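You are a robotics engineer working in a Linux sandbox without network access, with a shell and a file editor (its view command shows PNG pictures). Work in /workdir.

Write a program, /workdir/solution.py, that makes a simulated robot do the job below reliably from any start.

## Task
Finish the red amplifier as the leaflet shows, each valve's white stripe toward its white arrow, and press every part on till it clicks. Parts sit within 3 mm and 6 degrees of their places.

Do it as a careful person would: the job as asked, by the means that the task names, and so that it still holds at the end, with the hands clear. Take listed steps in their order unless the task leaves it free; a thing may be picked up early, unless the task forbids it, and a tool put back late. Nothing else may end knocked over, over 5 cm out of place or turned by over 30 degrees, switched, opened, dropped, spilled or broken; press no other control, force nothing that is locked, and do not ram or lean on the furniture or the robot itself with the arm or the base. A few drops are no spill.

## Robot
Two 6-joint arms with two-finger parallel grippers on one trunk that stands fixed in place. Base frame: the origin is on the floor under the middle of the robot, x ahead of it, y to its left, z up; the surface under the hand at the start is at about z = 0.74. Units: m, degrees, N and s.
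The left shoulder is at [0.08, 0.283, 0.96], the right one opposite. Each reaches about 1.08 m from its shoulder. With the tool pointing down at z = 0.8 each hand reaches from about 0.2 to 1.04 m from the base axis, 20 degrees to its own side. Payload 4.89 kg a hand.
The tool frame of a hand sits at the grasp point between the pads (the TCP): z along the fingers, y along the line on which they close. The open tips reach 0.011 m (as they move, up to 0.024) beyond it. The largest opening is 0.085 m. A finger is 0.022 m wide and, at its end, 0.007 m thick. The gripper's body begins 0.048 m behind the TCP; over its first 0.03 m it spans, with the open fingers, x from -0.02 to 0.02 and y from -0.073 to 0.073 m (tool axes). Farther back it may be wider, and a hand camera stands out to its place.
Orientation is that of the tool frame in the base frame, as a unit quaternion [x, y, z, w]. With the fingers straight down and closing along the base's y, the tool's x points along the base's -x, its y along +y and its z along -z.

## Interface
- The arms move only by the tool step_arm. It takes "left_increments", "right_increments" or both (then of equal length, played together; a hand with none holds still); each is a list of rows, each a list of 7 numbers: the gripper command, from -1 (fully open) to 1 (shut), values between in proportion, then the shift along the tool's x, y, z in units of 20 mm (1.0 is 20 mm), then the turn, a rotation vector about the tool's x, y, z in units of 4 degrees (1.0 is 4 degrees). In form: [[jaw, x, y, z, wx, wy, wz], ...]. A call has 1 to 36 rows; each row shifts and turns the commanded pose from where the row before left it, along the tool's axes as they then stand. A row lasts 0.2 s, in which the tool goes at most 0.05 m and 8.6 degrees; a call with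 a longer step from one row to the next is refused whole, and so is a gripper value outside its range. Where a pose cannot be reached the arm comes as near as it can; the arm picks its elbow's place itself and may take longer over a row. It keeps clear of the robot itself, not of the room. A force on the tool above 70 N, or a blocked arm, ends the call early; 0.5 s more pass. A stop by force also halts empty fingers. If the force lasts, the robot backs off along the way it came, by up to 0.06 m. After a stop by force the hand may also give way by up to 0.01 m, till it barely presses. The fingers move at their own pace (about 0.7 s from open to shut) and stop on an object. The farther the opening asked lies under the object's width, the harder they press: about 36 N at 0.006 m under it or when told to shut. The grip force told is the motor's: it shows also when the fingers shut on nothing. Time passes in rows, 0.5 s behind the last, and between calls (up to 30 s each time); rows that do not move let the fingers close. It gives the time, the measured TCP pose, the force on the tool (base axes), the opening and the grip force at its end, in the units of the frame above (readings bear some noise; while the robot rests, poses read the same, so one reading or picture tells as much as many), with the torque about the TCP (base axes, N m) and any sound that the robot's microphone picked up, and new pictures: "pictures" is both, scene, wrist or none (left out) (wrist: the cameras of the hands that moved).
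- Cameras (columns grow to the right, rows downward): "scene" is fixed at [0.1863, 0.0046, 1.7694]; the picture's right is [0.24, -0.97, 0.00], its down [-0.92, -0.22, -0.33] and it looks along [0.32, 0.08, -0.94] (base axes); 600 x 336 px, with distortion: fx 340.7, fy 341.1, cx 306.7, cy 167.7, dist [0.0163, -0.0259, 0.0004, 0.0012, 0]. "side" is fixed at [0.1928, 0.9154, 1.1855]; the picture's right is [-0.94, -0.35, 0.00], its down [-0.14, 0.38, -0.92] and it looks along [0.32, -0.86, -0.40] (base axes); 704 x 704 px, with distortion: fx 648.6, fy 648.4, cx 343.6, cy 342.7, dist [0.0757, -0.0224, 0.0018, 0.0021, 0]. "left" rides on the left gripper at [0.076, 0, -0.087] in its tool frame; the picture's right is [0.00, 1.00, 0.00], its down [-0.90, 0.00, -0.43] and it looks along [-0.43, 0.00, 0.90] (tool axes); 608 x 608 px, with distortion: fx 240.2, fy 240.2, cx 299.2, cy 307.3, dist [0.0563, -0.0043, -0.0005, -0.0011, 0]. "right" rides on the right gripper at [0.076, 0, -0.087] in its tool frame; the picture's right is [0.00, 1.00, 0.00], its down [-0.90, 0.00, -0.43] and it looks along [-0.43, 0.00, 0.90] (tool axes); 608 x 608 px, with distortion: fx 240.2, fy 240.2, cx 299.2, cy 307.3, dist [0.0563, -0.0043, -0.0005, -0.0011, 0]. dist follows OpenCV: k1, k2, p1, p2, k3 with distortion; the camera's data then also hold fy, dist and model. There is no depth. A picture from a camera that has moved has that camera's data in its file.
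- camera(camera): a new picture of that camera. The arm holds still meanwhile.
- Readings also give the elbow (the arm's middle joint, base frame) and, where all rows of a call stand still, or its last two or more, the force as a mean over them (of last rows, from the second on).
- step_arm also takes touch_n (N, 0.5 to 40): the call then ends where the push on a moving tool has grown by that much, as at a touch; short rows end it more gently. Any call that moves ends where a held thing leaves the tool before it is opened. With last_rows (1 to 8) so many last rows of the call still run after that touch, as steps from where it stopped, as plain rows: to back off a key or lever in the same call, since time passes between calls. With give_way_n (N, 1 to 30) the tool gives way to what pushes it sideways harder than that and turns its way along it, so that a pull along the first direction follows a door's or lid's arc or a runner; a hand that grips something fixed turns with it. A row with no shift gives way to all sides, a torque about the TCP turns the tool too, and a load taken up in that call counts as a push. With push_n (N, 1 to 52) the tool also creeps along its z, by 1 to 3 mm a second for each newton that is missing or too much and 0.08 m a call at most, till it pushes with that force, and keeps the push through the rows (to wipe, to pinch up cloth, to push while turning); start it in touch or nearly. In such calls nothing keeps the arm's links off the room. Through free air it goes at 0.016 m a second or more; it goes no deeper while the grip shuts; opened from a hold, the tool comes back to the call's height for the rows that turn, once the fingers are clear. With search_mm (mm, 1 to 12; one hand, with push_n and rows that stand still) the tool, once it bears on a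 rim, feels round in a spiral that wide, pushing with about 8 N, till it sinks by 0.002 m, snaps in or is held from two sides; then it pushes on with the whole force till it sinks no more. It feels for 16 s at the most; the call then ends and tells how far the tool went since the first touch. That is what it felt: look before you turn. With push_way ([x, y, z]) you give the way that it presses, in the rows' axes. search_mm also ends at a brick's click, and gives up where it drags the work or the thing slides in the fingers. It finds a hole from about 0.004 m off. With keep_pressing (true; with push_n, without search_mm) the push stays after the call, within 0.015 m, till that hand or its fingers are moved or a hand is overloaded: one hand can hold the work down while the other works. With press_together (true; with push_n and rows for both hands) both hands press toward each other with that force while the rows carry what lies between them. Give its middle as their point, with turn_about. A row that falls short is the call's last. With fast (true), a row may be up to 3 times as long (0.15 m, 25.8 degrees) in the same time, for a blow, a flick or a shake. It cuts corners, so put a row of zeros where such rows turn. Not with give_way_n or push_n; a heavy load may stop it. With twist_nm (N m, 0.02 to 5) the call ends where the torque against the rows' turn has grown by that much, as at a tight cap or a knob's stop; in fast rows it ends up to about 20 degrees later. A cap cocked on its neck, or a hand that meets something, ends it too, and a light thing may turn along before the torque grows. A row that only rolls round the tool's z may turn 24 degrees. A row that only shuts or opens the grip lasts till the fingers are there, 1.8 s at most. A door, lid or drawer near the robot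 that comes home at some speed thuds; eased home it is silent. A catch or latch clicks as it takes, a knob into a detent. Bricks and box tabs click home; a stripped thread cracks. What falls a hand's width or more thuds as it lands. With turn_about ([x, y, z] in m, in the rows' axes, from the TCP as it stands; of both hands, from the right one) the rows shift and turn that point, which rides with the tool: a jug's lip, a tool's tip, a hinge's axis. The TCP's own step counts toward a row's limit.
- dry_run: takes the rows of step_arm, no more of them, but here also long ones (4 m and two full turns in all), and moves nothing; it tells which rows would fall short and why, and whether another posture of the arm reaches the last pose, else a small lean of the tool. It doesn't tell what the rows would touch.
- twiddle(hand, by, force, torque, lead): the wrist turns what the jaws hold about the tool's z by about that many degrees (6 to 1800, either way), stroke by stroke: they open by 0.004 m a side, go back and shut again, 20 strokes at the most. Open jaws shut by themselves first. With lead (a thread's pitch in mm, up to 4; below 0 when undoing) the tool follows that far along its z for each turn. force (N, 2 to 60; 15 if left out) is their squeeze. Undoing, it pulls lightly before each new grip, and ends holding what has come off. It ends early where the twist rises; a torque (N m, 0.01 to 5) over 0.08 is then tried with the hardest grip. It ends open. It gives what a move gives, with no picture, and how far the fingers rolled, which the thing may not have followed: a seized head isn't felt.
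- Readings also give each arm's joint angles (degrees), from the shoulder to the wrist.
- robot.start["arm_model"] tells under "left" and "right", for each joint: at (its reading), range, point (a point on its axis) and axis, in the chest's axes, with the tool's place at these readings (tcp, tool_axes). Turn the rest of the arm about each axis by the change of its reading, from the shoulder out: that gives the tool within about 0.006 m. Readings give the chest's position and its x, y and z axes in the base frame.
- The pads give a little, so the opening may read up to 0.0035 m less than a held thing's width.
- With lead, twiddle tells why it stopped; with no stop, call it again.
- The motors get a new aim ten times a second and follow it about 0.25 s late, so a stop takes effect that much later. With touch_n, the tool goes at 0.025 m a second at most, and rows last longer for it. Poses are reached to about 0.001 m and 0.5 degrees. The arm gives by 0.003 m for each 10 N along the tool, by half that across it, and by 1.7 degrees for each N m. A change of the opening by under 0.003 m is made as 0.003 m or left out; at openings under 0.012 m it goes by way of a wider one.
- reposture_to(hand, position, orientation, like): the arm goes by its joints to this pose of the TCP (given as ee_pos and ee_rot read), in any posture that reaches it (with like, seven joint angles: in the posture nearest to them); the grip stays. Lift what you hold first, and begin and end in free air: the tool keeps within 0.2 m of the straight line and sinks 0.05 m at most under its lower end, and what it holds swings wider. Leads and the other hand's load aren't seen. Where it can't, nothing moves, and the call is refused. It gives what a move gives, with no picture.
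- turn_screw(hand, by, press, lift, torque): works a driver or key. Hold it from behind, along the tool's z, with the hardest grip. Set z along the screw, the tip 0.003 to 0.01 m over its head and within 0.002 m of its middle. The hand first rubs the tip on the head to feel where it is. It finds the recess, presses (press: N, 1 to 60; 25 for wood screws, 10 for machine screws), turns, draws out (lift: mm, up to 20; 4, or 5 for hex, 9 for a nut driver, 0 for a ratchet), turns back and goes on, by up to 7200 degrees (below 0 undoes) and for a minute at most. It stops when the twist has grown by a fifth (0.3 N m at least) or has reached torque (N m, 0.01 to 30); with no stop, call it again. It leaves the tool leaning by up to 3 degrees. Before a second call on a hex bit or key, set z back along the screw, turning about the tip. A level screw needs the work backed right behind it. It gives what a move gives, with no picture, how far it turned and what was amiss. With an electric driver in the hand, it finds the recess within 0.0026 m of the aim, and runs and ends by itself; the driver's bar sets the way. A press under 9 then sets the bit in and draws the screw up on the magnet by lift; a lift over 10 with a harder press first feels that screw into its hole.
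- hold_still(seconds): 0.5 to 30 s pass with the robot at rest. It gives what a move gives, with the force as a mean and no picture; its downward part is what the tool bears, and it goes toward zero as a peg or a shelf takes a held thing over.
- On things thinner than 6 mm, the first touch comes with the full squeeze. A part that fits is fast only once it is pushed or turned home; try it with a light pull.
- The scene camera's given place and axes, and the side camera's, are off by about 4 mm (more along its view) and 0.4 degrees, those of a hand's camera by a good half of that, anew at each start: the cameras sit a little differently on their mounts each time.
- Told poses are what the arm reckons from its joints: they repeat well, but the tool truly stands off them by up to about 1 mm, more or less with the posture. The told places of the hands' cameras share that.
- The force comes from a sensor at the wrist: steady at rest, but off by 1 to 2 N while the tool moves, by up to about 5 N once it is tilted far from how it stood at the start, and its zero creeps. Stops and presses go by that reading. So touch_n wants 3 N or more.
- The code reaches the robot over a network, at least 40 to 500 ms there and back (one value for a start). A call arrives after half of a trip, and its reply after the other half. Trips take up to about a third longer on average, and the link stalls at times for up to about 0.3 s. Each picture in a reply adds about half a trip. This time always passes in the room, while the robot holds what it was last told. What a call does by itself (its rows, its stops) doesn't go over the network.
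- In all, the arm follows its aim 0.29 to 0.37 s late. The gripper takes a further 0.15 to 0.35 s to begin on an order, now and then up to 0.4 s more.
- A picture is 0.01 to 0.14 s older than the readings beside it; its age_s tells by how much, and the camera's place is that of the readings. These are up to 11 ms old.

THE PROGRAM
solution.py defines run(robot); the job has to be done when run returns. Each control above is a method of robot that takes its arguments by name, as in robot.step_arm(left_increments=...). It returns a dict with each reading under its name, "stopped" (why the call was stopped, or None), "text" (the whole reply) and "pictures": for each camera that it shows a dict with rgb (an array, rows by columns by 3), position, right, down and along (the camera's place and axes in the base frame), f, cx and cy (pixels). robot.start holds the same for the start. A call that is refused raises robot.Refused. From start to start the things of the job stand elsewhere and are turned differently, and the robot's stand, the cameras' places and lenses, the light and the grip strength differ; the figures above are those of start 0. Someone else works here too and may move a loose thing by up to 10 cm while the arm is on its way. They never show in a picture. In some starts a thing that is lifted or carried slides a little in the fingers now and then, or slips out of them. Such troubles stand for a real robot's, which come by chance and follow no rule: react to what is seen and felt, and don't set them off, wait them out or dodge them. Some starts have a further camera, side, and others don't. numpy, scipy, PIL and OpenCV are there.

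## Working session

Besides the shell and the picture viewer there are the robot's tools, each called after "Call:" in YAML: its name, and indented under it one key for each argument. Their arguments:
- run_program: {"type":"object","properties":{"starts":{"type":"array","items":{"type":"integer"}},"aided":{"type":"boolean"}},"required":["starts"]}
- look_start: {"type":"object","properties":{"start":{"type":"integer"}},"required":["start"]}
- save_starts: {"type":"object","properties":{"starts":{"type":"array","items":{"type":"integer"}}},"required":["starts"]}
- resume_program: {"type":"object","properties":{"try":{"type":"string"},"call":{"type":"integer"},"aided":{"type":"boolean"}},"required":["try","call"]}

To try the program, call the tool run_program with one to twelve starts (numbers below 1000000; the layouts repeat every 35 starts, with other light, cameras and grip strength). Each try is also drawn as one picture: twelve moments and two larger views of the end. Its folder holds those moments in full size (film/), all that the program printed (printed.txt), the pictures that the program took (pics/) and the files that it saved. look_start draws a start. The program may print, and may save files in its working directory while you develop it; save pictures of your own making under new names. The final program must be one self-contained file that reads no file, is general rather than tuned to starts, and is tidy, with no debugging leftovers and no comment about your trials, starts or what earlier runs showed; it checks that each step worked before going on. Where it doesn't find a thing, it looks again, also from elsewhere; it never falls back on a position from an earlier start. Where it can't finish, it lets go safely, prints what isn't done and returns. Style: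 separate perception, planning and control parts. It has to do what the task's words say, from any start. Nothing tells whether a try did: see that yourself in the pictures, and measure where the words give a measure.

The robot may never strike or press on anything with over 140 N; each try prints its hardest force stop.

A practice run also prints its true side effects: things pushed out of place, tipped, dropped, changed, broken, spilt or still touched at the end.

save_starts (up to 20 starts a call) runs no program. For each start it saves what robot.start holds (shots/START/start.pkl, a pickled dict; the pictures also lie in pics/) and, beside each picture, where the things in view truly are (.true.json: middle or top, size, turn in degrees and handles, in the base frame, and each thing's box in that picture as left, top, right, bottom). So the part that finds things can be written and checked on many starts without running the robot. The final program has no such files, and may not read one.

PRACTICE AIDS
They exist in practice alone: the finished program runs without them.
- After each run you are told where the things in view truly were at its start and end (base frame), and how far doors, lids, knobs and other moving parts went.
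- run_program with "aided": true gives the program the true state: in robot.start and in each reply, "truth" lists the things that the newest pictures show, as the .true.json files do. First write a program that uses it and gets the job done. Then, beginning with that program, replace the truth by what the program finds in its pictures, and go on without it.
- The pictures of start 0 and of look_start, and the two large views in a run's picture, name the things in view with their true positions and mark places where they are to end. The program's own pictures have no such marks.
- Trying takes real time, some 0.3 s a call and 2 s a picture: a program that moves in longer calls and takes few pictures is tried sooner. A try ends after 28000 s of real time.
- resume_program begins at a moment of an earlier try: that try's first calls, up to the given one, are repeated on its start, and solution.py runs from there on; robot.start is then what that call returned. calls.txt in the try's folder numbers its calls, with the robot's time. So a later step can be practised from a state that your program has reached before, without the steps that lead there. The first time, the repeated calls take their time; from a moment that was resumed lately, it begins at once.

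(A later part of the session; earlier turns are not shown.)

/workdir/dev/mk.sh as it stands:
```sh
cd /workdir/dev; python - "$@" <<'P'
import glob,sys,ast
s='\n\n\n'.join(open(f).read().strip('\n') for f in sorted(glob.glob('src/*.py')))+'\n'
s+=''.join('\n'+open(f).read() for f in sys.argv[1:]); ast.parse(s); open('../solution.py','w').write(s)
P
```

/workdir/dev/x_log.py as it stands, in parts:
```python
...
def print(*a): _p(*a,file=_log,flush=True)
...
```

View /workdir/runs/042_start218/film.png

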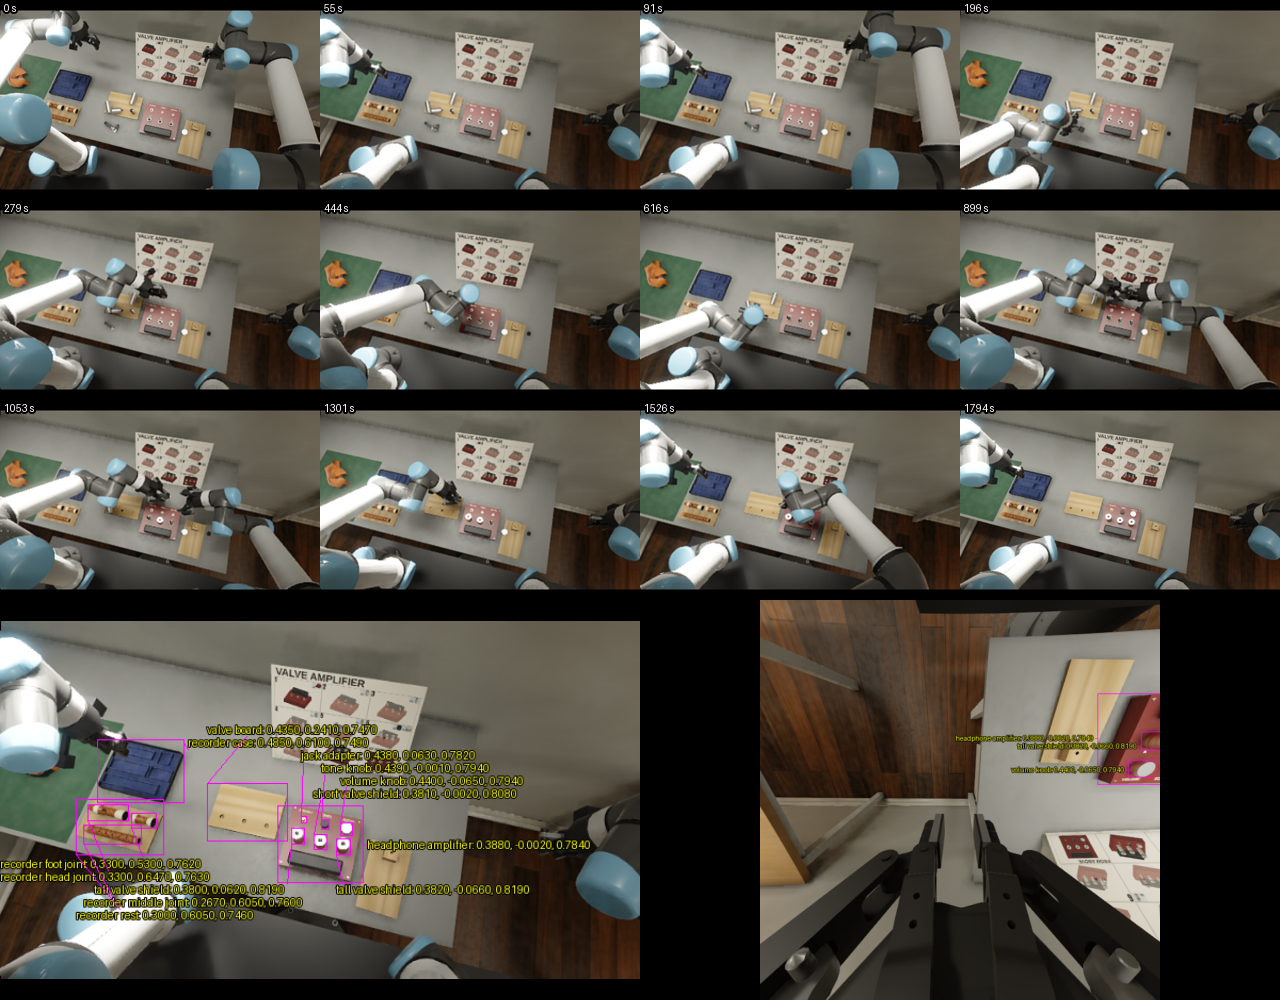

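```bash
cd /workdir/dev; cp ../solution.py final_v1.py; cat > x6.py <<'E'
def run(robot):
    print([l for l in robot.start['text'].splitlines() if not l.startswith(('chest','left_el','right_el'))][-4:])
E
sh mk.sh x6.py; awk '{d=$2-p; p=$2; printf "%s%s:%.1f ", ($4=="camera"?"\nC":($4=="dry_run"?"d":"")),$1,d}' ../runs/042_start218/calls.txt | awk 'NF>8' | cut -c1-420
```

```text
C78:0.3 d79:9.8 80:4.0 81:1.5 82:2.8 83:1.2 84:1.1 85:2.6 86:1.2 87:1.2 88:1.1 89:2.5 90:1.5 d91:0.7 92:3.8 93:5.1 94:4.4 95:1.6 96:1.6 97:3.5 d98:1.0 99:4.8 
C106:0.3 d107:10.3 108:4.3 109:1.8 110:2.8 111:1.2 112:1.2 113:2.5 114:1.2 115:1.2 116:1.2 117:1.7 118:1.6 d119:0.5 120:9.4 121:2.4 d122:0.4 123:3.7 124:1.2 
C131:0.3 d132:3.4 133:1.4 134:1.8 d135:0.4 136:1.4 d137:0.3 138:1.4 d139:0.4 140:3.4 141:1.2 142:1.2 143:3.3 144:1.4 145:1.2 146:1.1 147:1.6 148:1.8 149:1.4 d150:0.5 151:5.6 d152:0.4 153:1.4 154:1.7 155:1.2 
C170:0.3 171:1.8 172:1.2 173:1.2 174:3.7 175:1.5 176:1.7 177:1.9 d178:1.0 179:1.1 180:4.4 
C184:0.4 d185:1.2 186:3.4 187:1.4 188:1.7 189:1.8 190:1.2 191:1.1 192:3.2 193:1.6 194:2.6 195:1.2 196:1.1 197:1.6 198:1.4 d199:3.7 200:3.3 d201:0.4 202:2.6 
C211:0.3 d212:8.6 213:2.6 214:1.7 215:2.8 216:1.2 217:1.2 218:2.6 219:1.1 220:1.2 221:1.2 222:1.7 223:1.6 d224:0.5 225:5.2 226:3.8 d227:0.4 228:3.8 229:1.7 230:1.2 
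C249:0.3 d250:3.9 251:3.9 d252:0.4 d253:0.4 d254:0.4 d255:0.4 d256:0.5 d257:0.4 d258:0.5 d259:0.4 d260:0.5 d261:0.4 262:3.0 
C266:0.4 267:1.9 268:1.2 269:1.2 270:3.6 271:1.6 272:1.6 273:1.9 d274:1.0 275:2.0 
C280:0.4 d281:1.2 282:1.6 283:1.8 284:1.7 285:1.8 286:1.2 287:1.2 288:2.9 289:1.6 290:2.7 291:1.6 292:1.3 293:3.3 d294:1.0 295:2.7 296:7.2 
C303:0.3 d304:9.3 305:4.0 306:2.2 307:2.7 308:1.2 309:1.2 310:2.5 311:1.2 312:1.3 313:1.1 314:1.8 315:1.5 d316:0.4 317:8.5 318:2.3 d319:0.4 320:3.8 321:1.1 
C328:0.3 d329:3.1 330:1.4 331:1.7 d332:0.4 333:1.4 d334:0.4 335:1.3 d336:0.4 337:3.4 338:1.2 339:1.2 340:1.2 341:3.3 342:1.2 343:1.2 344:1.1 345:1.8 346:1.8 347:1.4 d348:0.5 349:5.6 d350:0.3 351:1.4 352:1.8 353:1.2 
C368:0.3 369:2.0 370:1.2 371:1.1 372:3.7 373:1.5 374:1.6 375:2.0 d376:1.0 377:1.2 378:4.4 
C382:0.3 d383:1.2 384:3.7 385:1.4 386:1.9 387:1.8 388:1.2 389:1.2 390:2.9 391:1.8 392:2.8 393:1.8 394:1.3 d395:4.9 396:3.4 d397:0.3 398:2.0 399:2.7 
C406:0.4 d407:11.1 408:4.9 409:1.7 410:2.8 411:1.2 412:1.1 413:2.6 414:1.2 415:1.3 416:1.2 417:2.4 418:1.6 d419:0.5 420:6.9 421:5.3 d422:0.4 423:3.8 424:1.9 425:1.2 
C432:0.3 d433:3.6 434:1.4 435:1.8 d436:0.4 437:1.4 d438:0.4 439:2.2 d440:0.4 441:3.4 442:1.2 443:1.2 444:1.1 445:3.4 446:1.3 447:1.1 448:1.2 449:1.6 450:1.7 451:1.4 d452:0.5 453:5.6 d454:0.4 455:1.3 456:1.8 457:1.2 
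C472:0.3 473:2.0 474:1.2 475:1.2 476:6.1 477:2.8 478:1.2 479:1.2 480:1.3 481:1.4 d482:9.5 483:4.8 d484:0.4 485:2.3 486:2.7 
C493:0.3 d494:14.3 495:3.7 496:1.8 497:2.7 498:1.2 499:1.2 500:2.5 501:1.2 502:1.3 503:1.2 504:1.5 505:1.4 d506:0.5 507:5.7 508:3.4 d509:0.4 510:3.8 511:1.9 512:1.2 
C519:0.4 d520:2.5 521:1.4 522:1.7 d523:0.4 524:1.4 d525:0.3 526:1.4 d527:0.4 528:3.4 529:1.1 530:1.2 531:1.2 532:3.3 533:1.2 534:1.2 535:1.2 536:1.7 537:1.8 538:1.4 d539:0.4 540:5.8 d541:0.3 542:1.4 543:1.6 544:1.2 
C559:0.3 560:2.0 561:1.2 562:8.4 563:2.9 564:1.5 565:1.4 566:1.8 567:1.2 568:1.1 569:1.2 570:4.0 571:1.1 572:1.8 573:1.2 574:1.2 575:1.2 576:3.1 577:2.4 578:1.2 579:1.6 d580:0.4 581:2.6 d582:0.5 583:4.7 584:1.1 
C599:0.3 600:2.0 601:1.2 602:1.2 603:8.3 604:2.8 605:1.1 606:1.2 607:1.2 608:1.3 609:1.4 d610:2.8 611:5.2 d612:0.4 613:2.2 614:2.5 
C621:0.4 d622:9.8 623:3.8 624:1.8 625:2.7 626:1.2 627:1.4 628:2.5 629:1.2 630:1.2 631:1.1 632:1.6 633:1.4 d634:0.5 635:8.6 636:3.6 d637:0.4 638:4.8 639:1.7 640:1.2 
C647:0.3 d648:2.7 649:1.3 650:1.8 d651:0.4 652:1.4 d653:0.4 654:1.4 d655:0.3 656:3.4 657:1.2 658:1.2 659:1.1 660:3.4 661:1.2 662:1.2 663:1.2 664:2.4 665:1.8 666:2.2 d667:0.5 668:5.6 d669:0.3 670:1.4 671:1.8 672:1.2 
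C687:0.3 688:1.9 689:1.1 690:1.2 691:8.2 692:2.0 693:2.8 694:1.2 695:1.2 696:1.9 697:1.4 698:2.4 d699:0.8 700:5.6 
C719:0.4 d720:4.8 721:3.9 722:1.8 723:2.7 724:1.2 725:1.1 726:2.6 727:1.2 728:1.1 729:1.2 730:2.2 731:1.7 d732:0.4 733:5.0 d734:0.4 735:4.7 736:1.2 
C752:0.3 753:1.8 754:1.2 755:1.2 756:2.9 757:2.6 758:1.1 759:1.2 760:2.0 761:1.4 762:3.7 d763:1.0 764:2.7 765:2.2 
C772:0.3 d773:5.8 774:4.2 775:1.7 776:2.9 777:1.1 778:1.2 779:2.6 780:1.2 781:1.2 782:1.2 783:1.7 784:2.3 d785:0.4 786:6.9 787:2.7 d788:0.4 789:3.7 790:1.2 
C798:1.3 d799:0.7 800:1.5 801:2.4 d802:0.4 803:1.4 d804:0.3 805:1.4 d806:0.4 807:3.4 808:1.1 809:1.2 810:1.2 811:3.4 812:1.1 813:1.2 814:1.1 815:1.8 816:1.8 817:1.4 d818:0.4 819:5.6 d820:0.3 821:1.6 822:1.5 823:1.2 
C839:0.4 840:1.9 841:1.1 842:1.2 843:2.9 844:2.6 845:1.2 846:1.2 847:1.5 848:1.4 d849:1.3 850:4.4 d851:0.4 852:2.7 
C860:0.4 d861:3.2 862:2.6 863:2.0 864:2.7 865:1.2 866:1.2 867:2.6 868:1.1 869:1.2 870:1.2 871:1.5 872:1.4 d873:0.4 874:6.2 875:1.6 
C879:0.4 880:1.9 881:1.1 882:1.2 883:3.3 884:4.3 885:1.2 886:1.2 887:1.2 888:1.7 889:1.6 890:1.4 d891:0.4 892:3.6 
```

Call:
resume_program:
  try: "042_start218"
  call: 430
  aided: true

```text
start 218: the program ran to its end; ended at 870 s after 0 calls; force stops 0; side effects: shield middle is still touched; picture: runs/043_start218/film.png
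truly, at the start (base frame, m): headphone amplifier middle [0.388, -0.002, 0.784], turned 91.0 degrees; short valve middle [0.29, 0.239, 0.75], turned -10.0 degrees; tall valve middle [0.402, 0.17, 0.782], turned 1.0 degrees; tall valve middle [0.296, 0.285, 0.75], turned 70.0 degrees; short valve shield middle [0.389, 0.266, 0.77], turned -169.0 degrees; tall valve shield middle [0.398, 0.32, 0.77], turned -85.0 degrees; tall valve shield middle [0.483, 0.193, 0.77], turned -107.0 degrees; volume knob middle [0.361, -0.152, 0.759], turned 175.0 degrees; tone knob middle [0.387, -0.292, 0.752], turned 174.0 degrees; jack adapter middle [0.405, -0.206, 0.779], turned -93.0 degrees; amplifier leaflet middle [0.739, 0.017, 0.873], turned -86.0 degrees; recorder case middle [0.485, 0.61, 0.749], turned -90.0 degrees; valve board middle [0.435, 0.241, 0.747], turned 1.0 degrees; recorder foot joint middle [0.33, 0.53, 0.762], turned -90.0 degrees; knob board middle [0.335, -0.202, 0.761], turned -93.0 degrees; recorder head joint middle [0.33, 0.647, 0.763], turned -90.0 degrees
truly, at the end (base frame, m): headphone amplifier middle [0.388, -0.002, 0.784], turned 91.0 degrees; short valve middle [0.381, -0.002, 0.801], turned 93.0 degrees; tall valve middle [0.38, 0.062, 0.812], turned 92.0 degrees; tall valve middle [0.382, -0.066, 0.811], turned 89.0 degrees; short valve shield middle [0.468, 0.001, 0.95], turned 90.0 degrees; tall valve shield middle [0.399, 0.317, 0.77], turned -62.0 degrees; tall valve shield middle [0.483, 0.189, 0.77], turned -89.0 degrees; volume knob middle [0.361, -0.152, 0.759], turned 175.0 degrees; tone knob middle [0.387, -0.292, 0.752], turned 174.0 degrees; jack adapter middle [0.405, -0.206, 0.779], turned -93.0 degrees; knob board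 middle [0.335, -0.202, 0.761], turned -93.0 degrees; amplifier leaflet middle [0.739, 0.017, 0.873], turned -86.0 degrees; valve board middle [0.435, 0.241, 0.747], turned 1.0 degrees
['taken']
```

```bash
cd /workdir/dev; sh mk.sh; cmp ../solution.py final_v1.py && echo same; wc -l ../solution.py; ls ../runs | tail -20; cat chk.py
```

```text
same
2089 ../solution.py
035_start21
035_start22
036_start20
037_start20
037_start24
037_start27
037_start29
037_start30
037_start50
038_start29
039_start29
040_start29
041_start20
042_start204
042_start211
042_start218
042_start225
042_start232
042_start239
043_start218
import sys,glob
for d in sys.argv[1:]:
    for f in sorted(glob.glob(f'/workdir/runs/{d}*/printed.txt')):
        L=open(f).read().splitlines(); n=sum('is fitted' in l for l in L)
        print(f.split('/')[-2],n,'fitted |',' '.join(l[:110] for l in L if 'is fitted' not in l))
```

Call:
run_program:
  starts: [282,283,284,285,286,287]

```text
start 282: the program ran to its end; ended at 1602 s after 858 calls; force stops 0; side effects: none; picture: runs/044_start282/film.png
truly, at the start (base frame, m): headphone amplifier middle [0.398, -0.024, 0.784], turned 27.0 degrees; short valve middle [0.492, 0.293, 0.75], turned 65.0 degrees; tall valve middle [0.391, 0.294, 0.75], turned 171.0 degrees; tall valve middle [0.525, 0.24, 0.782], turned -90.0 degrees; short valve shield middle [0.256, 0.243, 0.756], turned 17.0 degrees; tall valve shield middle [0.46, 0.227, 0.77], turned 54.0 degrees; tall valve shield middle [0.544, 0.194, 0.77], turned 175.0 degrees; volume knob middle [0.365, -0.255, 0.759], turned -89.0 degrees; tone knob middle [0.326, -0.324, 0.752], turned -67.0 degrees; jack adapter middle [0.524, -0.277, 0.779], turned -95.0 degrees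; amplifier leaflet middle [0.759, -0.027, 0.873], turned -101.0 degrees; valve board middle [0.455, 0.205, 0.747], turned -90.0 degrees; knob board middle [0.454, -0.272, 0.761], turned -95.0 degrees; recorder foot joint middle [0.38, 0.48, 0.762], turned -90.0 degrees; recorder case middle [0.535, 0.56, 0.749], turned -90.0 degrees; recorder head joint middle [0.38, 0.597, 0.763], turned -90.0 degrees
truly, at the end (base frame, m): headphone amplifier middle [0.399, -0.024, 0.784], turned 27.0 degrees; short valve middle [0.395, -0.018, 0.801], turned 26.0 degrees; tall valve middle [0.453, 0.011, 0.812], turned 24.0 degrees; tall valve middle [0.338, -0.047, 0.812], turned 26.0 degrees; short valve shield middle [0.395, -0.018, 0.808], turned -52.0 degrees; tall valve shield middle [0.338, -0.047, 0.819], turned 118.0 degrees; tall valve shield middle [0.453, 0.011, 0.819], turned -33.0 degrees; volume knob middle [0.364, -0.099, 0.794], turned 116.0 degrees; tone knob middle [0.421, -0.07, 0.794], turned -168.0 degrees; jack adapter middle [0.479, -0.041, 0.782], turned 30.0 degrees; recorder foot joint middle [0.38, 0.48, 0.762], turned -90.0 degrees; recorder head joint middle [0.38, 0.597, 0.763], turned -90.0 degrees; recorder middle joint middle [0.317, 0.555, 0.76], turned -90.0 degrees; recorder rest middle [0.35, 0.555, 0.746], turned -90.0 degrees; recorder case middle [0.535, 0.56, 0.749], turned -90.0 degrees; knob board middle [0.455, -0.272, 0.761], turned -95.0 degrees
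The short valve is fitted.
The left tall valve is fitted.
The right tall valve is fitted.
The short shield is fitted.
The left tall shield is fitted.
The right tall shield is fitted.
The volume knob is fitted.
The tone knob is fitted.
The jack adapter is fitted.

start 283: the program ran to its end; ended at 1581 s after 943 calls; force stops 0; side effects: none; picture: runs/044_start283/film.png
truly, at the start (base frame, m): headphone amplifier middle [0.583, -0.017, 0.784], turned -173.0 degrees; short valve middle [0.556, 0.288, 0.75], turned 81.0 degrees; tall valve middle [0.688, 0.142, 0.75], turned 6.0 degrees; tall valve middle [0.48, 0.117, 0.75], turned -4.0 degrees; short valve shield middle [0.605, 0.297, 0.762], turned 113.0 degrees; tall valve shield middle [0.474, 0.237, 0.77], turned 116.0 degrees; tall valve shield middle [0.591, 0.121, 0.766], turned -138.0 degrees; volume knob middle [0.515, -0.294, 0.759], turned 131.0 degrees; tone knob middle [0.643, -0.255, 0.749], turned -110.0 degrees; jack adapter middle [0.594, -0.256, 0.779], turned -63.0 degrees; valve board middle [0.555, 0.205, 0.747], turned -90.0 degrees; recorder foot joint middle [0.48, 0.48, 0.762], turned -90.0 degrees; recorder case middle [0.635, 0.56, 0.749], turned -90.0 degrees; knob board middle [0.532, -0.288, 0.761], turned -63.0 degrees; recorder rest middle [0.45, 0.555, 0.746], turned -90.0 degrees; recorder head joint middle [0.48, 0.597, 0.763], turned -90.0 degrees
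truly, at the end (base frame, m): headphone amplifier middle [0.583, -0.017, 0.784], turned -173.0 degrees; short valve middle [0.584, -0.024, 0.801], turned -172.0 degrees; tall valve middle [0.647, -0.016, 0.812], turned -176.0 degrees; tall valve middle [0.52, -0.032, 0.812], turned -172.0 degrees; short valve shield middle [0.584, -0.024, 0.808], turned 21.0 degrees; tall valve shield middle [0.647, -0.016, 0.819], turned 155.0 degrees; tall valve shield middle [0.52, -0.032, 0.819], turned 7.0 degrees; volume knob middle [0.64, 0.041, 0.794], turned 38.0 degrees; tone knob middle [0.576, 0.033, 0.794], turned 26.0 degrees; jack adapter middle [0.513, 0.026, 0.782], turned 40.0 degrees; recorder foot joint middle [0.48, 0.48, 0.762], turned -90.0 degrees; recorder middle joint middle [0.417, 0.555, 0.76], turned -90.0 degrees; recorder head joint middle [0.48, 0.597, 0.763], turned -90.0 degrees; recorder rest middle [0.45, 0.555, 0.746], turned -90.0 degrees; knob board middle [0.532, -0.288, 0.761], turned -63.0 degrees; recorder case middle [0.635, 0.56, 0.749], turned -90.0 degrees
The short valve is fitted.
The left tall valve is fitted.
The right tall valve is fitted.
The short shield is fitted.
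The right tall shield is fitted.
The left tall shield is fitted.
The volume knob is fitted.
The tone knob is fitted.
The jack adapter is fitted.

start 284: the program ran to its end; ended at 1734 s after 886 calls; force stops 0; side effects: none; picture: runs/044_start284/film.png
truly, at the start (base frame, m): headphone amplifier middle [0.49, -0.125, 0.784], turned -163.0 degrees; short valve middle [0.555, 0.14, 0.771], turned -90.0 degrees; tall valve middle [0.436, 0.132, 0.75], turned 180.0 degrees; tall valve middle [0.6, 0.188, 0.75], turned -2.0 degrees; short valve shield middle [0.566, 0.04, 0.77], turned 49.0 degrees; tall valve shield middle [0.597, 0.115, 0.77], turned -153.0 degrees; tall valve shield middle [0.635, 0.044, 0.77], turned 115.0 degrees; volume knob middle [0.666, -0.304, 0.754], turned -35.0 degrees; tone knob middle [0.513, -0.358, 0.759], turned 28.0 degrees; jack adapter middle [0.613, -0.352, 0.779], turned -100.0 degrees; valve board middle [0.555, 0.105, 0.747], turned -90.0 degrees; knob board middle [0.544, -0.34, 0.761], turned -100.0 degrees; recorder foot joint middle [0.479, 0.38, 0.762], turned -90.0 degrees; amplifier leaflet middle [0.894, -0.098, 0.873], turned -95.0 degrees; recorder case middle [0.635, 0.46, 0.749], turned -90.0 degrees
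truly, at the end (base frame, m): headphone amplifier middle [0.49, -0.125, 0.784], turned -163.0 degrees; short valve middle [0.492, -0.132, 0.801], turned -161.0 degrees; tall valve middle [0.554, -0.114, 0.812], turned -163.0 degrees; tall valve middle [0.431, -0.151, 0.812], turned -166.0 degrees; short valve shield middle [0.492, -0.132, 0.808], turned -44.0 degrees; tall valve shield middle [0.554, -0.114, 0.819], turned 1.0 degrees; tall valve shield middle [0.431, -0.151, 0.819], turned 152.0 degrees; volume knob middle [0.537, -0.058, 0.794], turned -133.0 degrees; tone knob middle [0.476, -0.077, 0.794], turned 31.0 degrees; jack adapter middle [0.414, -0.095, 0.782], turned 15.0 degrees; recorder middle joint middle [0.417, 0.455, 0.76], turned -90.0 degrees; recorder head joint middle [0.479, 0.497, 0.763], turned -90.0 degrees; recorder rest middle [0.45, 0.455, 0.746], turned -90.0 degrees; recorder foot joint middle [0.479, 0.38, 0.762], turned -90.0 degrees; knob board middle [0.544, -0.34, 0.761], turned -100.0 degrees; recorder case middle [0.635, 0.46, 0.749], turned -90.0 degrees
The short valve is fitted.
The left tall valve is fitted.
The right tall valve is fitted.
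The short shield is fitted.
The right tall shield is fitted.
The left tall shield is fitted.
The volume knob is fitted.
The tone knob is fitted.
The jack adapter is fitted.

start 285: the program ran to its end; ended at 1326 s after 796 calls; force stops 0; side effects: none; picture: runs/044_start285/film.png
truly, at the start (base frame, m): headphone amplifier middle [0.48, -0.043, 0.784], turned -122.0 degrees; short valve middle [0.415, 0.102, 0.751], turned -129.0 degrees; tall valve middle [0.442, 0.291, 0.775], turned -178.0 degrees; tall valve middle [0.585, 0.113, 0.75], turned -87.0 degrees; short valve shield middle [0.553, 0.243, 0.77], turned -165.0 degrees; tall valve shield middle [0.478, 0.348, 0.756], turned -72.0 degrees; tall valve shield middle [0.369, 0.184, 0.756], turned -173.0 degrees; volume knob middle [0.51, -0.333, 0.755], turned -174.0 degrees; tone knob middle [0.432, -0.218, 0.759], turned -169.0 degrees; jack adapter middle [0.551, -0.262, 0.779], turned -90.0 degrees; knob board middle [0.481, -0.262, 0.761], turned -90.0 degrees; amplifier leaflet middle [0.819, 0.024, 0.873], turned -97.0 degrees; recorder case middle [0.585, 0.56, 0.749], turned -90.0 degrees; valve board middle [0.505, 0.205, 0.747], turned -90.0 degrees; recorder foot joint middle [0.43, 0.48, 0.762], turned -90.0 degrees; recorder head joint middle [0.43, 0.597, 0.763], turned -90.0 degrees
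truly, at the end (base frame, m): headphone amplifier middle [0.48, -0.043, 0.784], turned -122.0 degrees; short valve middle [0.486, -0.047, 0.801], turned -120.0 degrees; tall valve middle [0.52, 0.008, 0.812], turned -121.0 degrees; tall valve middle [0.452, -0.101, 0.812], turned -120.0 degrees; short valve shield middle [0.486, -0.047, 0.808], turned -164.0 degrees; tall valve shield middle [0.52, 0.008, 0.819], turned -17.0 degrees; tall valve shield middle [0.452, -0.101, 0.819], turned -163.0 degrees; volume knob middle [0.47, 0.038, 0.794], turned 26.0 degrees; tone knob middle [0.437, -0.016, 0.794], turned -135.0 degrees; jack adapter middle [0.403, -0.071, 0.782], turned 132.0 degrees; recorder foot joint middle [0.43, 0.48, 0.762], turned -90.0 degrees; recorder middle joint middle [0.367, 0.555, 0.76], turned -90.0 degrees; recorder rest middle [0.4, 0.555, 0.746], turned -90.0 degrees; recorder case middle [0.585, 0.56, 0.749], turned -90.0 degrees; knob board middle [0.481, -0.262, 0.761], turned -90.0 degrees; valve board middle [0.505, 0.205, 0.747], turned -90.0 degrees
The short valve is fitted.
The left tall valve is fitted.
The right tall valve is fitted.
The short shield is fitted.
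The left tall shield is fitted.
The right tall shield is fitted.
The volume knob is fitted.
The tone knob is fitted.
The jack adapter is fitted.

start 286: the program ran to its end; ended at 1514 s after 868 calls; force stops 0; side effects: none; picture: runs/044_start286/film.png
truly, at the start (base frame, m): headphone amplifier middle [0.372, -0.096, 0.784], turned -36.0 degrees; short valve middle [0.44, 0.186, 0.771], turned -108.0 degrees; tall valve middle [0.317, 0.199, 0.75], turned 63.0 degrees; tall valve middle [0.402, 0.066, 0.75], turned -7.0 degrees; short valve shield middle [0.431, 0.137, 0.77], turned -164.0 degrees; tall valve shield middle [0.397, 0.214, 0.77], turned -32.0 degrees; tall valve shield middle [0.362, 0.114, 0.77], turned 104.0 degrees; volume knob middle [0.354, -0.369, 0.759], turned 59.0 degrees; tone knob middle [0.428, -0.309, 0.759], turned -138.0 degrees; jack adapter middle [0.51, -0.351, 0.779], turned -91.0 degrees; amplifier leaflet middle [0.692, -0.102, 0.873], turned -93.0 degrees; knob board middle [0.44, -0.35, 0.761], turned -91.0 degrees; valve board middle [0.429, 0.153, 0.747], turned -108.0 degrees; recorder case middle [0.485, 0.51, 0.749], turned -90.0 degrees
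truly, at the end (base frame, m): headphone amplifier middle [0.372, -0.096, 0.784], turned -36.0 degrees; short valve middle [0.376, -0.09, 0.801], turned -36.0 degrees; tall valve middle [0.324, -0.053, 0.811], turned -35.0 degrees; tall valve middle [0.428, -0.128, 0.812], turned -37.0 degrees; short valve shield middle [0.376, -0.09, 0.808], turned 10.0 degrees; tall valve shield middle [0.324, -0.053, 0.819], turned -112.0 degrees; tall valve shield middle [0.428, -0.128, 0.819], turned 129.0 degrees; volume knob middle [0.29, -0.1, 0.794], turned 114.0 degrees; tone knob middle [0.342, -0.138, 0.794], turned -20.0 degrees; jack adapter middle [0.394, -0.175, 0.782], turned -144.0 degrees; recorder foot joint middle [0.33, 0.43, 0.762], turned -90.0 degrees; recorder head joint middle [0.33, 0.547, 0.763], turned -90.0 degrees; recorder case middle [0.485, 0.51, 0.749], turned -90.0 degrees; recorder middle joint middle [0.267, 0.505, 0.76], turned -90.0 degrees; recorder rest middle [0.3, 0.505, 0.746], turned -90.0 degrees; knob board middle [0.44, -0.35, 0.761], turned -91.0 degrees
The short valve is fitted.
The left tall valve is fitted.
The right tall valve is fitted.
The short shield is fitted.
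The left tall shield is fitted.
The right tall shield is fitted.
The volume knob is fitted.
The tone knob is fitted.
The jack adapter is fitted.

start 287: the program ran to its end; ended at 1646 s after 891 calls; force stops 0; side effects: none; picture: runs/044_start287/film.png
truly, at the start (base frame, m): headphone amplifier middle [0.538, -0.059, 0.784], turned 87.0 degrees; short valve middle [0.482, 0.288, 0.75], turned 166.0 degrees; tall valve middle [0.337, 0.289, 0.75], turned -26.0 degrees; tall valve middle [0.422, 0.279, 0.75], turned 72.0 degrees; short valve shield middle [0.409, 0.129, 0.77], turned 135.0 degrees; tall valve shield middle [0.358, 0.128, 0.77], turned 22.0 degrees; tall valve shield middle [0.585, 0.264, 0.756], turned 120.0 degrees; volume knob middle [0.423, -0.217, 0.759], turned 59.0 degrees; tone knob middle [0.488, -0.328, 0.754], turned -143.0 degrees; jack adapter middle [0.546, -0.258, 0.779], turned -90.0 degrees; knob board middle [0.476, -0.258, 0.761], turned -90.0 degrees; recorder case middle [0.535, 0.56, 0.749], turned -90.0 degrees; amplifier leaflet middle [0.774, 0.057, 0.873], turned -93.0 degrees; recorder foot joint middle [0.38, 0.48, 0.762], turned -90.0 degrees; valve board middle [0.441, 0.191, 0.747], turned -90.0 degrees; recorder head joint middle [0.38, 0.597, 0.763], turned -90.0 degrees
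truly, at the end (base frame, m): headphone amplifier middle [0.538, -0.059, 0.784], turned 87.0 degrees; short valve middle [0.531, -0.058, 0.801], turned 89.0 degrees; tall valve middle [0.528, -0.122, 0.812], turned 88.0 degrees; tall valve middle [0.534, 0.006, 0.812], turned 88.0 degrees; short valve shield middle [0.531, -0.058, 0.808], turned 147.0 degrees; tall valve shield middle [0.528, -0.122, 0.819], turned 72.0 degrees; tall valve shield middle [0.534, 0.006, 0.819], turned 57.0 degrees; volume knob middle [0.586, -0.125, 0.794], turned 57.0 degrees; tone knob middle [0.589, -0.061, 0.794], turned -107.0 degrees; jack adapter middle [0.592, 0.003, 0.782], turned -83.0 degrees; recorder foot joint middle [0.38, 0.48, 0.762], turned -90.0 degrees; recorder head joint middle [0.38, 0.597, 0.763], turned -90.0 degrees; recorder middle joint middle [0.317, 0.555, 0.76], turned -90.0 degrees; recorder rest middle [0.35, 0.555, 0.746], turned -90.0 degrees; recorder case middle [0.535, 0.56, 0.749], turned -90.0 degrees; knob board middle [0.476, -0.258, 0.761], turned -90.0 degrees
The short valve is fitted.
The left tall valve is fitted.
The right tall valve is fitted.
The short shield is fitted.
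The right tall shield is fitted.
The left tall shield is fitted.
The volume knob is fitted.
The tone knob is fitted.
The jack adapter is fitted.
```

View /workdir/runs/044_start282/film.png

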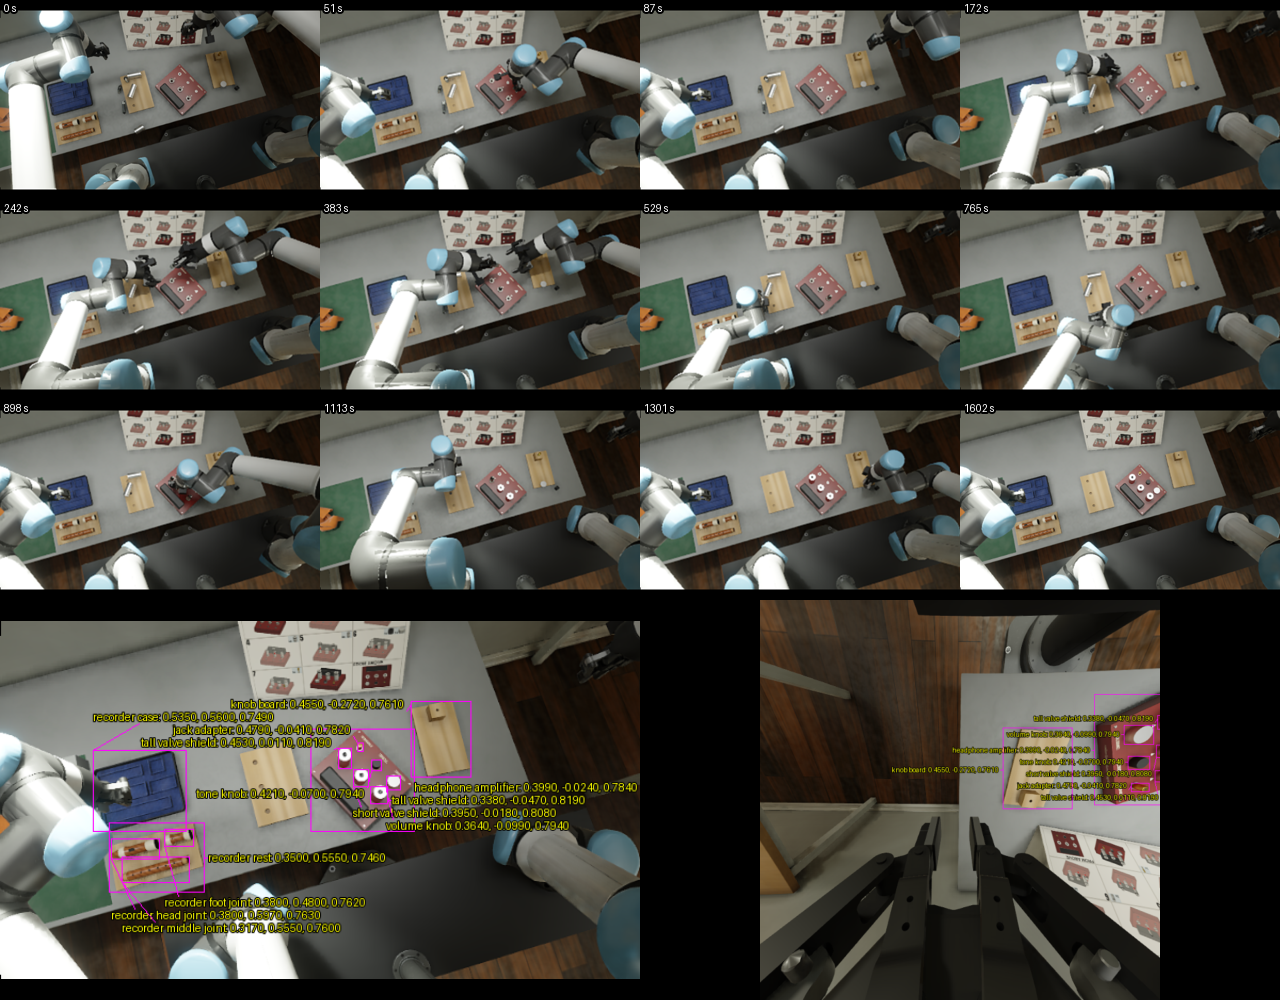

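```bash
cd /workdir/dev; ls; ls ../runs/044_start282 ../runs/044_start282/film; ls ../runs/044_start282/pics | wc -l; cat ../runs/042_start218/printed.txt; head -5 ../runs/042_start218/calls.txt
```

```text
ac.py
base0.py
base1.py
calib.pkl
cams.py
chk.py
coarse.pkl
d1.py
ds.py
e1.py
e2.py
e3.py
e4.py
e5.py
e6.py
e60.py
e7.py
ed.py
env.sh
fA.pkl
feat.py
feat0.pkl
feat1.pkl
feat2.pkl
final_v1.py
fit.py
fix.pkl
fix0.pkl
geo.py
hs.py
lib.py
mem.py
mine.py
mined0.pkl
mk.sh
mont.py
next
parts0.py
partsA.py
parts_new.py
parts_old.py
patch.pkl
patch0.pkl
pk.py
rp.py
sd.py
sl.py
src
src_bak1
src_bak2
src_bak3
src_bak4
src_bak5
src_old
st.py
t1.py
t10.py
t11.py
t12.py
t13.py
t14.py
t15.py
t16.py
t17.py
t18.py
t19.py
t2.py
t20.py
t21.py
t22.py
t23.py
t3.py
t30.py
t31.py
t32.py
t33.py
t34.py
t35.py
t36.py
t37.py
t38.py
t39.py
t4.py
t40.py
t41.py
t42.py
t43.py
t44.py
t45.py
t46.py
t47.py
t48.py
t5.py
t50.py
t51.py
t52.py
t53.py
t54.py
t55.py
t56.py
t57.py
t58.py
t59.py
t6.py
t60.py
t61.py
t62.py
t63.py
t7.py
t8.py
t9.py
tr0.log
tr1.log
tr1.py
tr2.log
tr2.py
true.pkl
true0.pkl
tw.py
tw2.py
tw3.py
x1.py
x2.py
x3.py
x4.py
x5.py
x6.py
x7.py
x_data.py
x_log.py
../runs/044_start282:
calls.txt
film
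film.png
pics
printed.txt
solution.py

../runs/044_start282/film:
00_0s.png
01_51s.png
02_87s.png
03_172s.png
04_242s.png
05_383s.png
06_529s.png
07_765s.png
08_898s.png
09_1113s.png
10_1301s.png
11_1602s.png
282
The short valve is fitted.
The right tall valve is fitted.
The left tall valve is fitted.
The short shield is fitted.
The right tall shield is fitted.
The left tall shield is fitted.
The volume knob is fitted.
The tone knob is fitted.
The jack adapter is fitted.
1 0.3 s dry_run
2 3.2 s step_arm
3 3.6 s dry_run
4 6.7 s step_arm
5 7.0 s camera
```

```bash
cd /workdir; ls start0/pics; ls runs/044_start282/pics | head -20; ls runs/044_start282/pics | tail -8; ls dev/*.png /tmp/*.png 2>/dev/null | head -50
```

```text
000_left.json
000_left.png
000_right.json
000_right.png
000_scene.json
000_scene.png
000_side.json
000_side.png
000_left.json
000_left.png
000_right.json
000_right.png
000_scene.json
000_scene.png
000_side.json
000_side.png
006_left.json
006_left.png
009_left.json
009_left.png
015_right.json
015_right.png
019_right.json
019_right.png
026_left.json
026_left.png
029_left.json
029_left.png
884_right.json
884_right.png
888_right.json
888_right.png
905_right.json
905_right.png
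908_right.json
908_right.png
/tmp/a.png
/tmp/amp0.png
/tmp/amp1.png
/tmp/b.png
/tmp/m.png
/tmp/m0.png
/tmp/m1.png
/tmp/m2.png
```

```bash
cd /workdir/dev; sed -n 1,140p src/00_head.py; wc -l src/*
```

```text
"""Finish the valve amplifier: valves, shields, knobs and the jack adapter, in the leaflet's order.

The file has four parts: the shapes of the things, perception, planning and control.
Lengths are in metres and angles in degrees, all in the base frame unless said otherwise.
"""
from copy import copy
from dataclasses import dataclass, replace
from functools import lru_cache
from itertools import cycle, groupby, islice, product

import cv2
import numpy as np
from scipy.ndimage import distance_transform_edt, gaussian_filter, gaussian_filter1d, map_coordinates
from scipy.optimize import least_squares
from scipy.spatial.transform import Rotation

MM = 0.001
UP = np.array([0.0, 0.0, 1.0])
ASKEW = np.array([0.61, 0.73, 0.31])    # a direction that no axis of interest takes
TABLE, TABLE_DEPTH = 0.74, 0.7
HANDS = ("left", "right")
SIDE = {"left": 1, "right": -1}
OTHER = {"left": "right", "right": "left"}


def unit(v):
    v = np.asarray(v, float)
    return v / np.maximum(np.linalg.norm(v, axis=-1, keepdims=True), 1e-12)


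def dot(a, b):
    return np.sum(a * b, axis=-1)


def turn(axis, angle):
    """Rotation matrices about axes by angles; both may be stacks."""
    return Rotation.from_rotvec(unit(axis) * np.radians(angle)[..., None]).as_matrix()


def frame(z, x):
    """Rotation matrices with the given z axis and an x axis as near to x as can be."""
    z, x = np.broadcast_arrays(unit(z), np.asarray(x, float))
    x = unit(x - z * dot(x, z)[..., None])
    return np.stack([x, np.cross(z, x), z], axis=-1)


def direction(bearing, lean=90.0):
    """Unit vectors that lean from straight up toward a bearing."""
    b, t = np.broadcast_arrays(np.radians(bearing), np.radians(lean))
    return np.stack([np.sin(t) * np.cos(b), np.sin(t) * np.sin(b), np.cos(t)], axis=-1)


def bearing_of(v):
    return np.degrees(np.arctan2(v[..., 1], v[..., 0]))


def angle_between(a, b):
    return np.degrees(np.arccos(np.clip(dot(unit(a), unit(b)), -1, 1)))


def wrap(angle):
    return (angle + 180) % 360 - 180

    63 src/00_head.py
    41 src/05_pose.py
   113 src/10_shapes.py
   105 src/12_parts.py
   194 src/20_view.py
   277 src/22_match.py
    95 src/24_parts.py
   168 src/26_held.py
   105 src/28_bench.py
   132 src/30_body.py
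   118 src/32_grasp.py
   118 src/34_plan.py
   150 src/50_arm.py
   407 src/60_job.py
  2086 total
```

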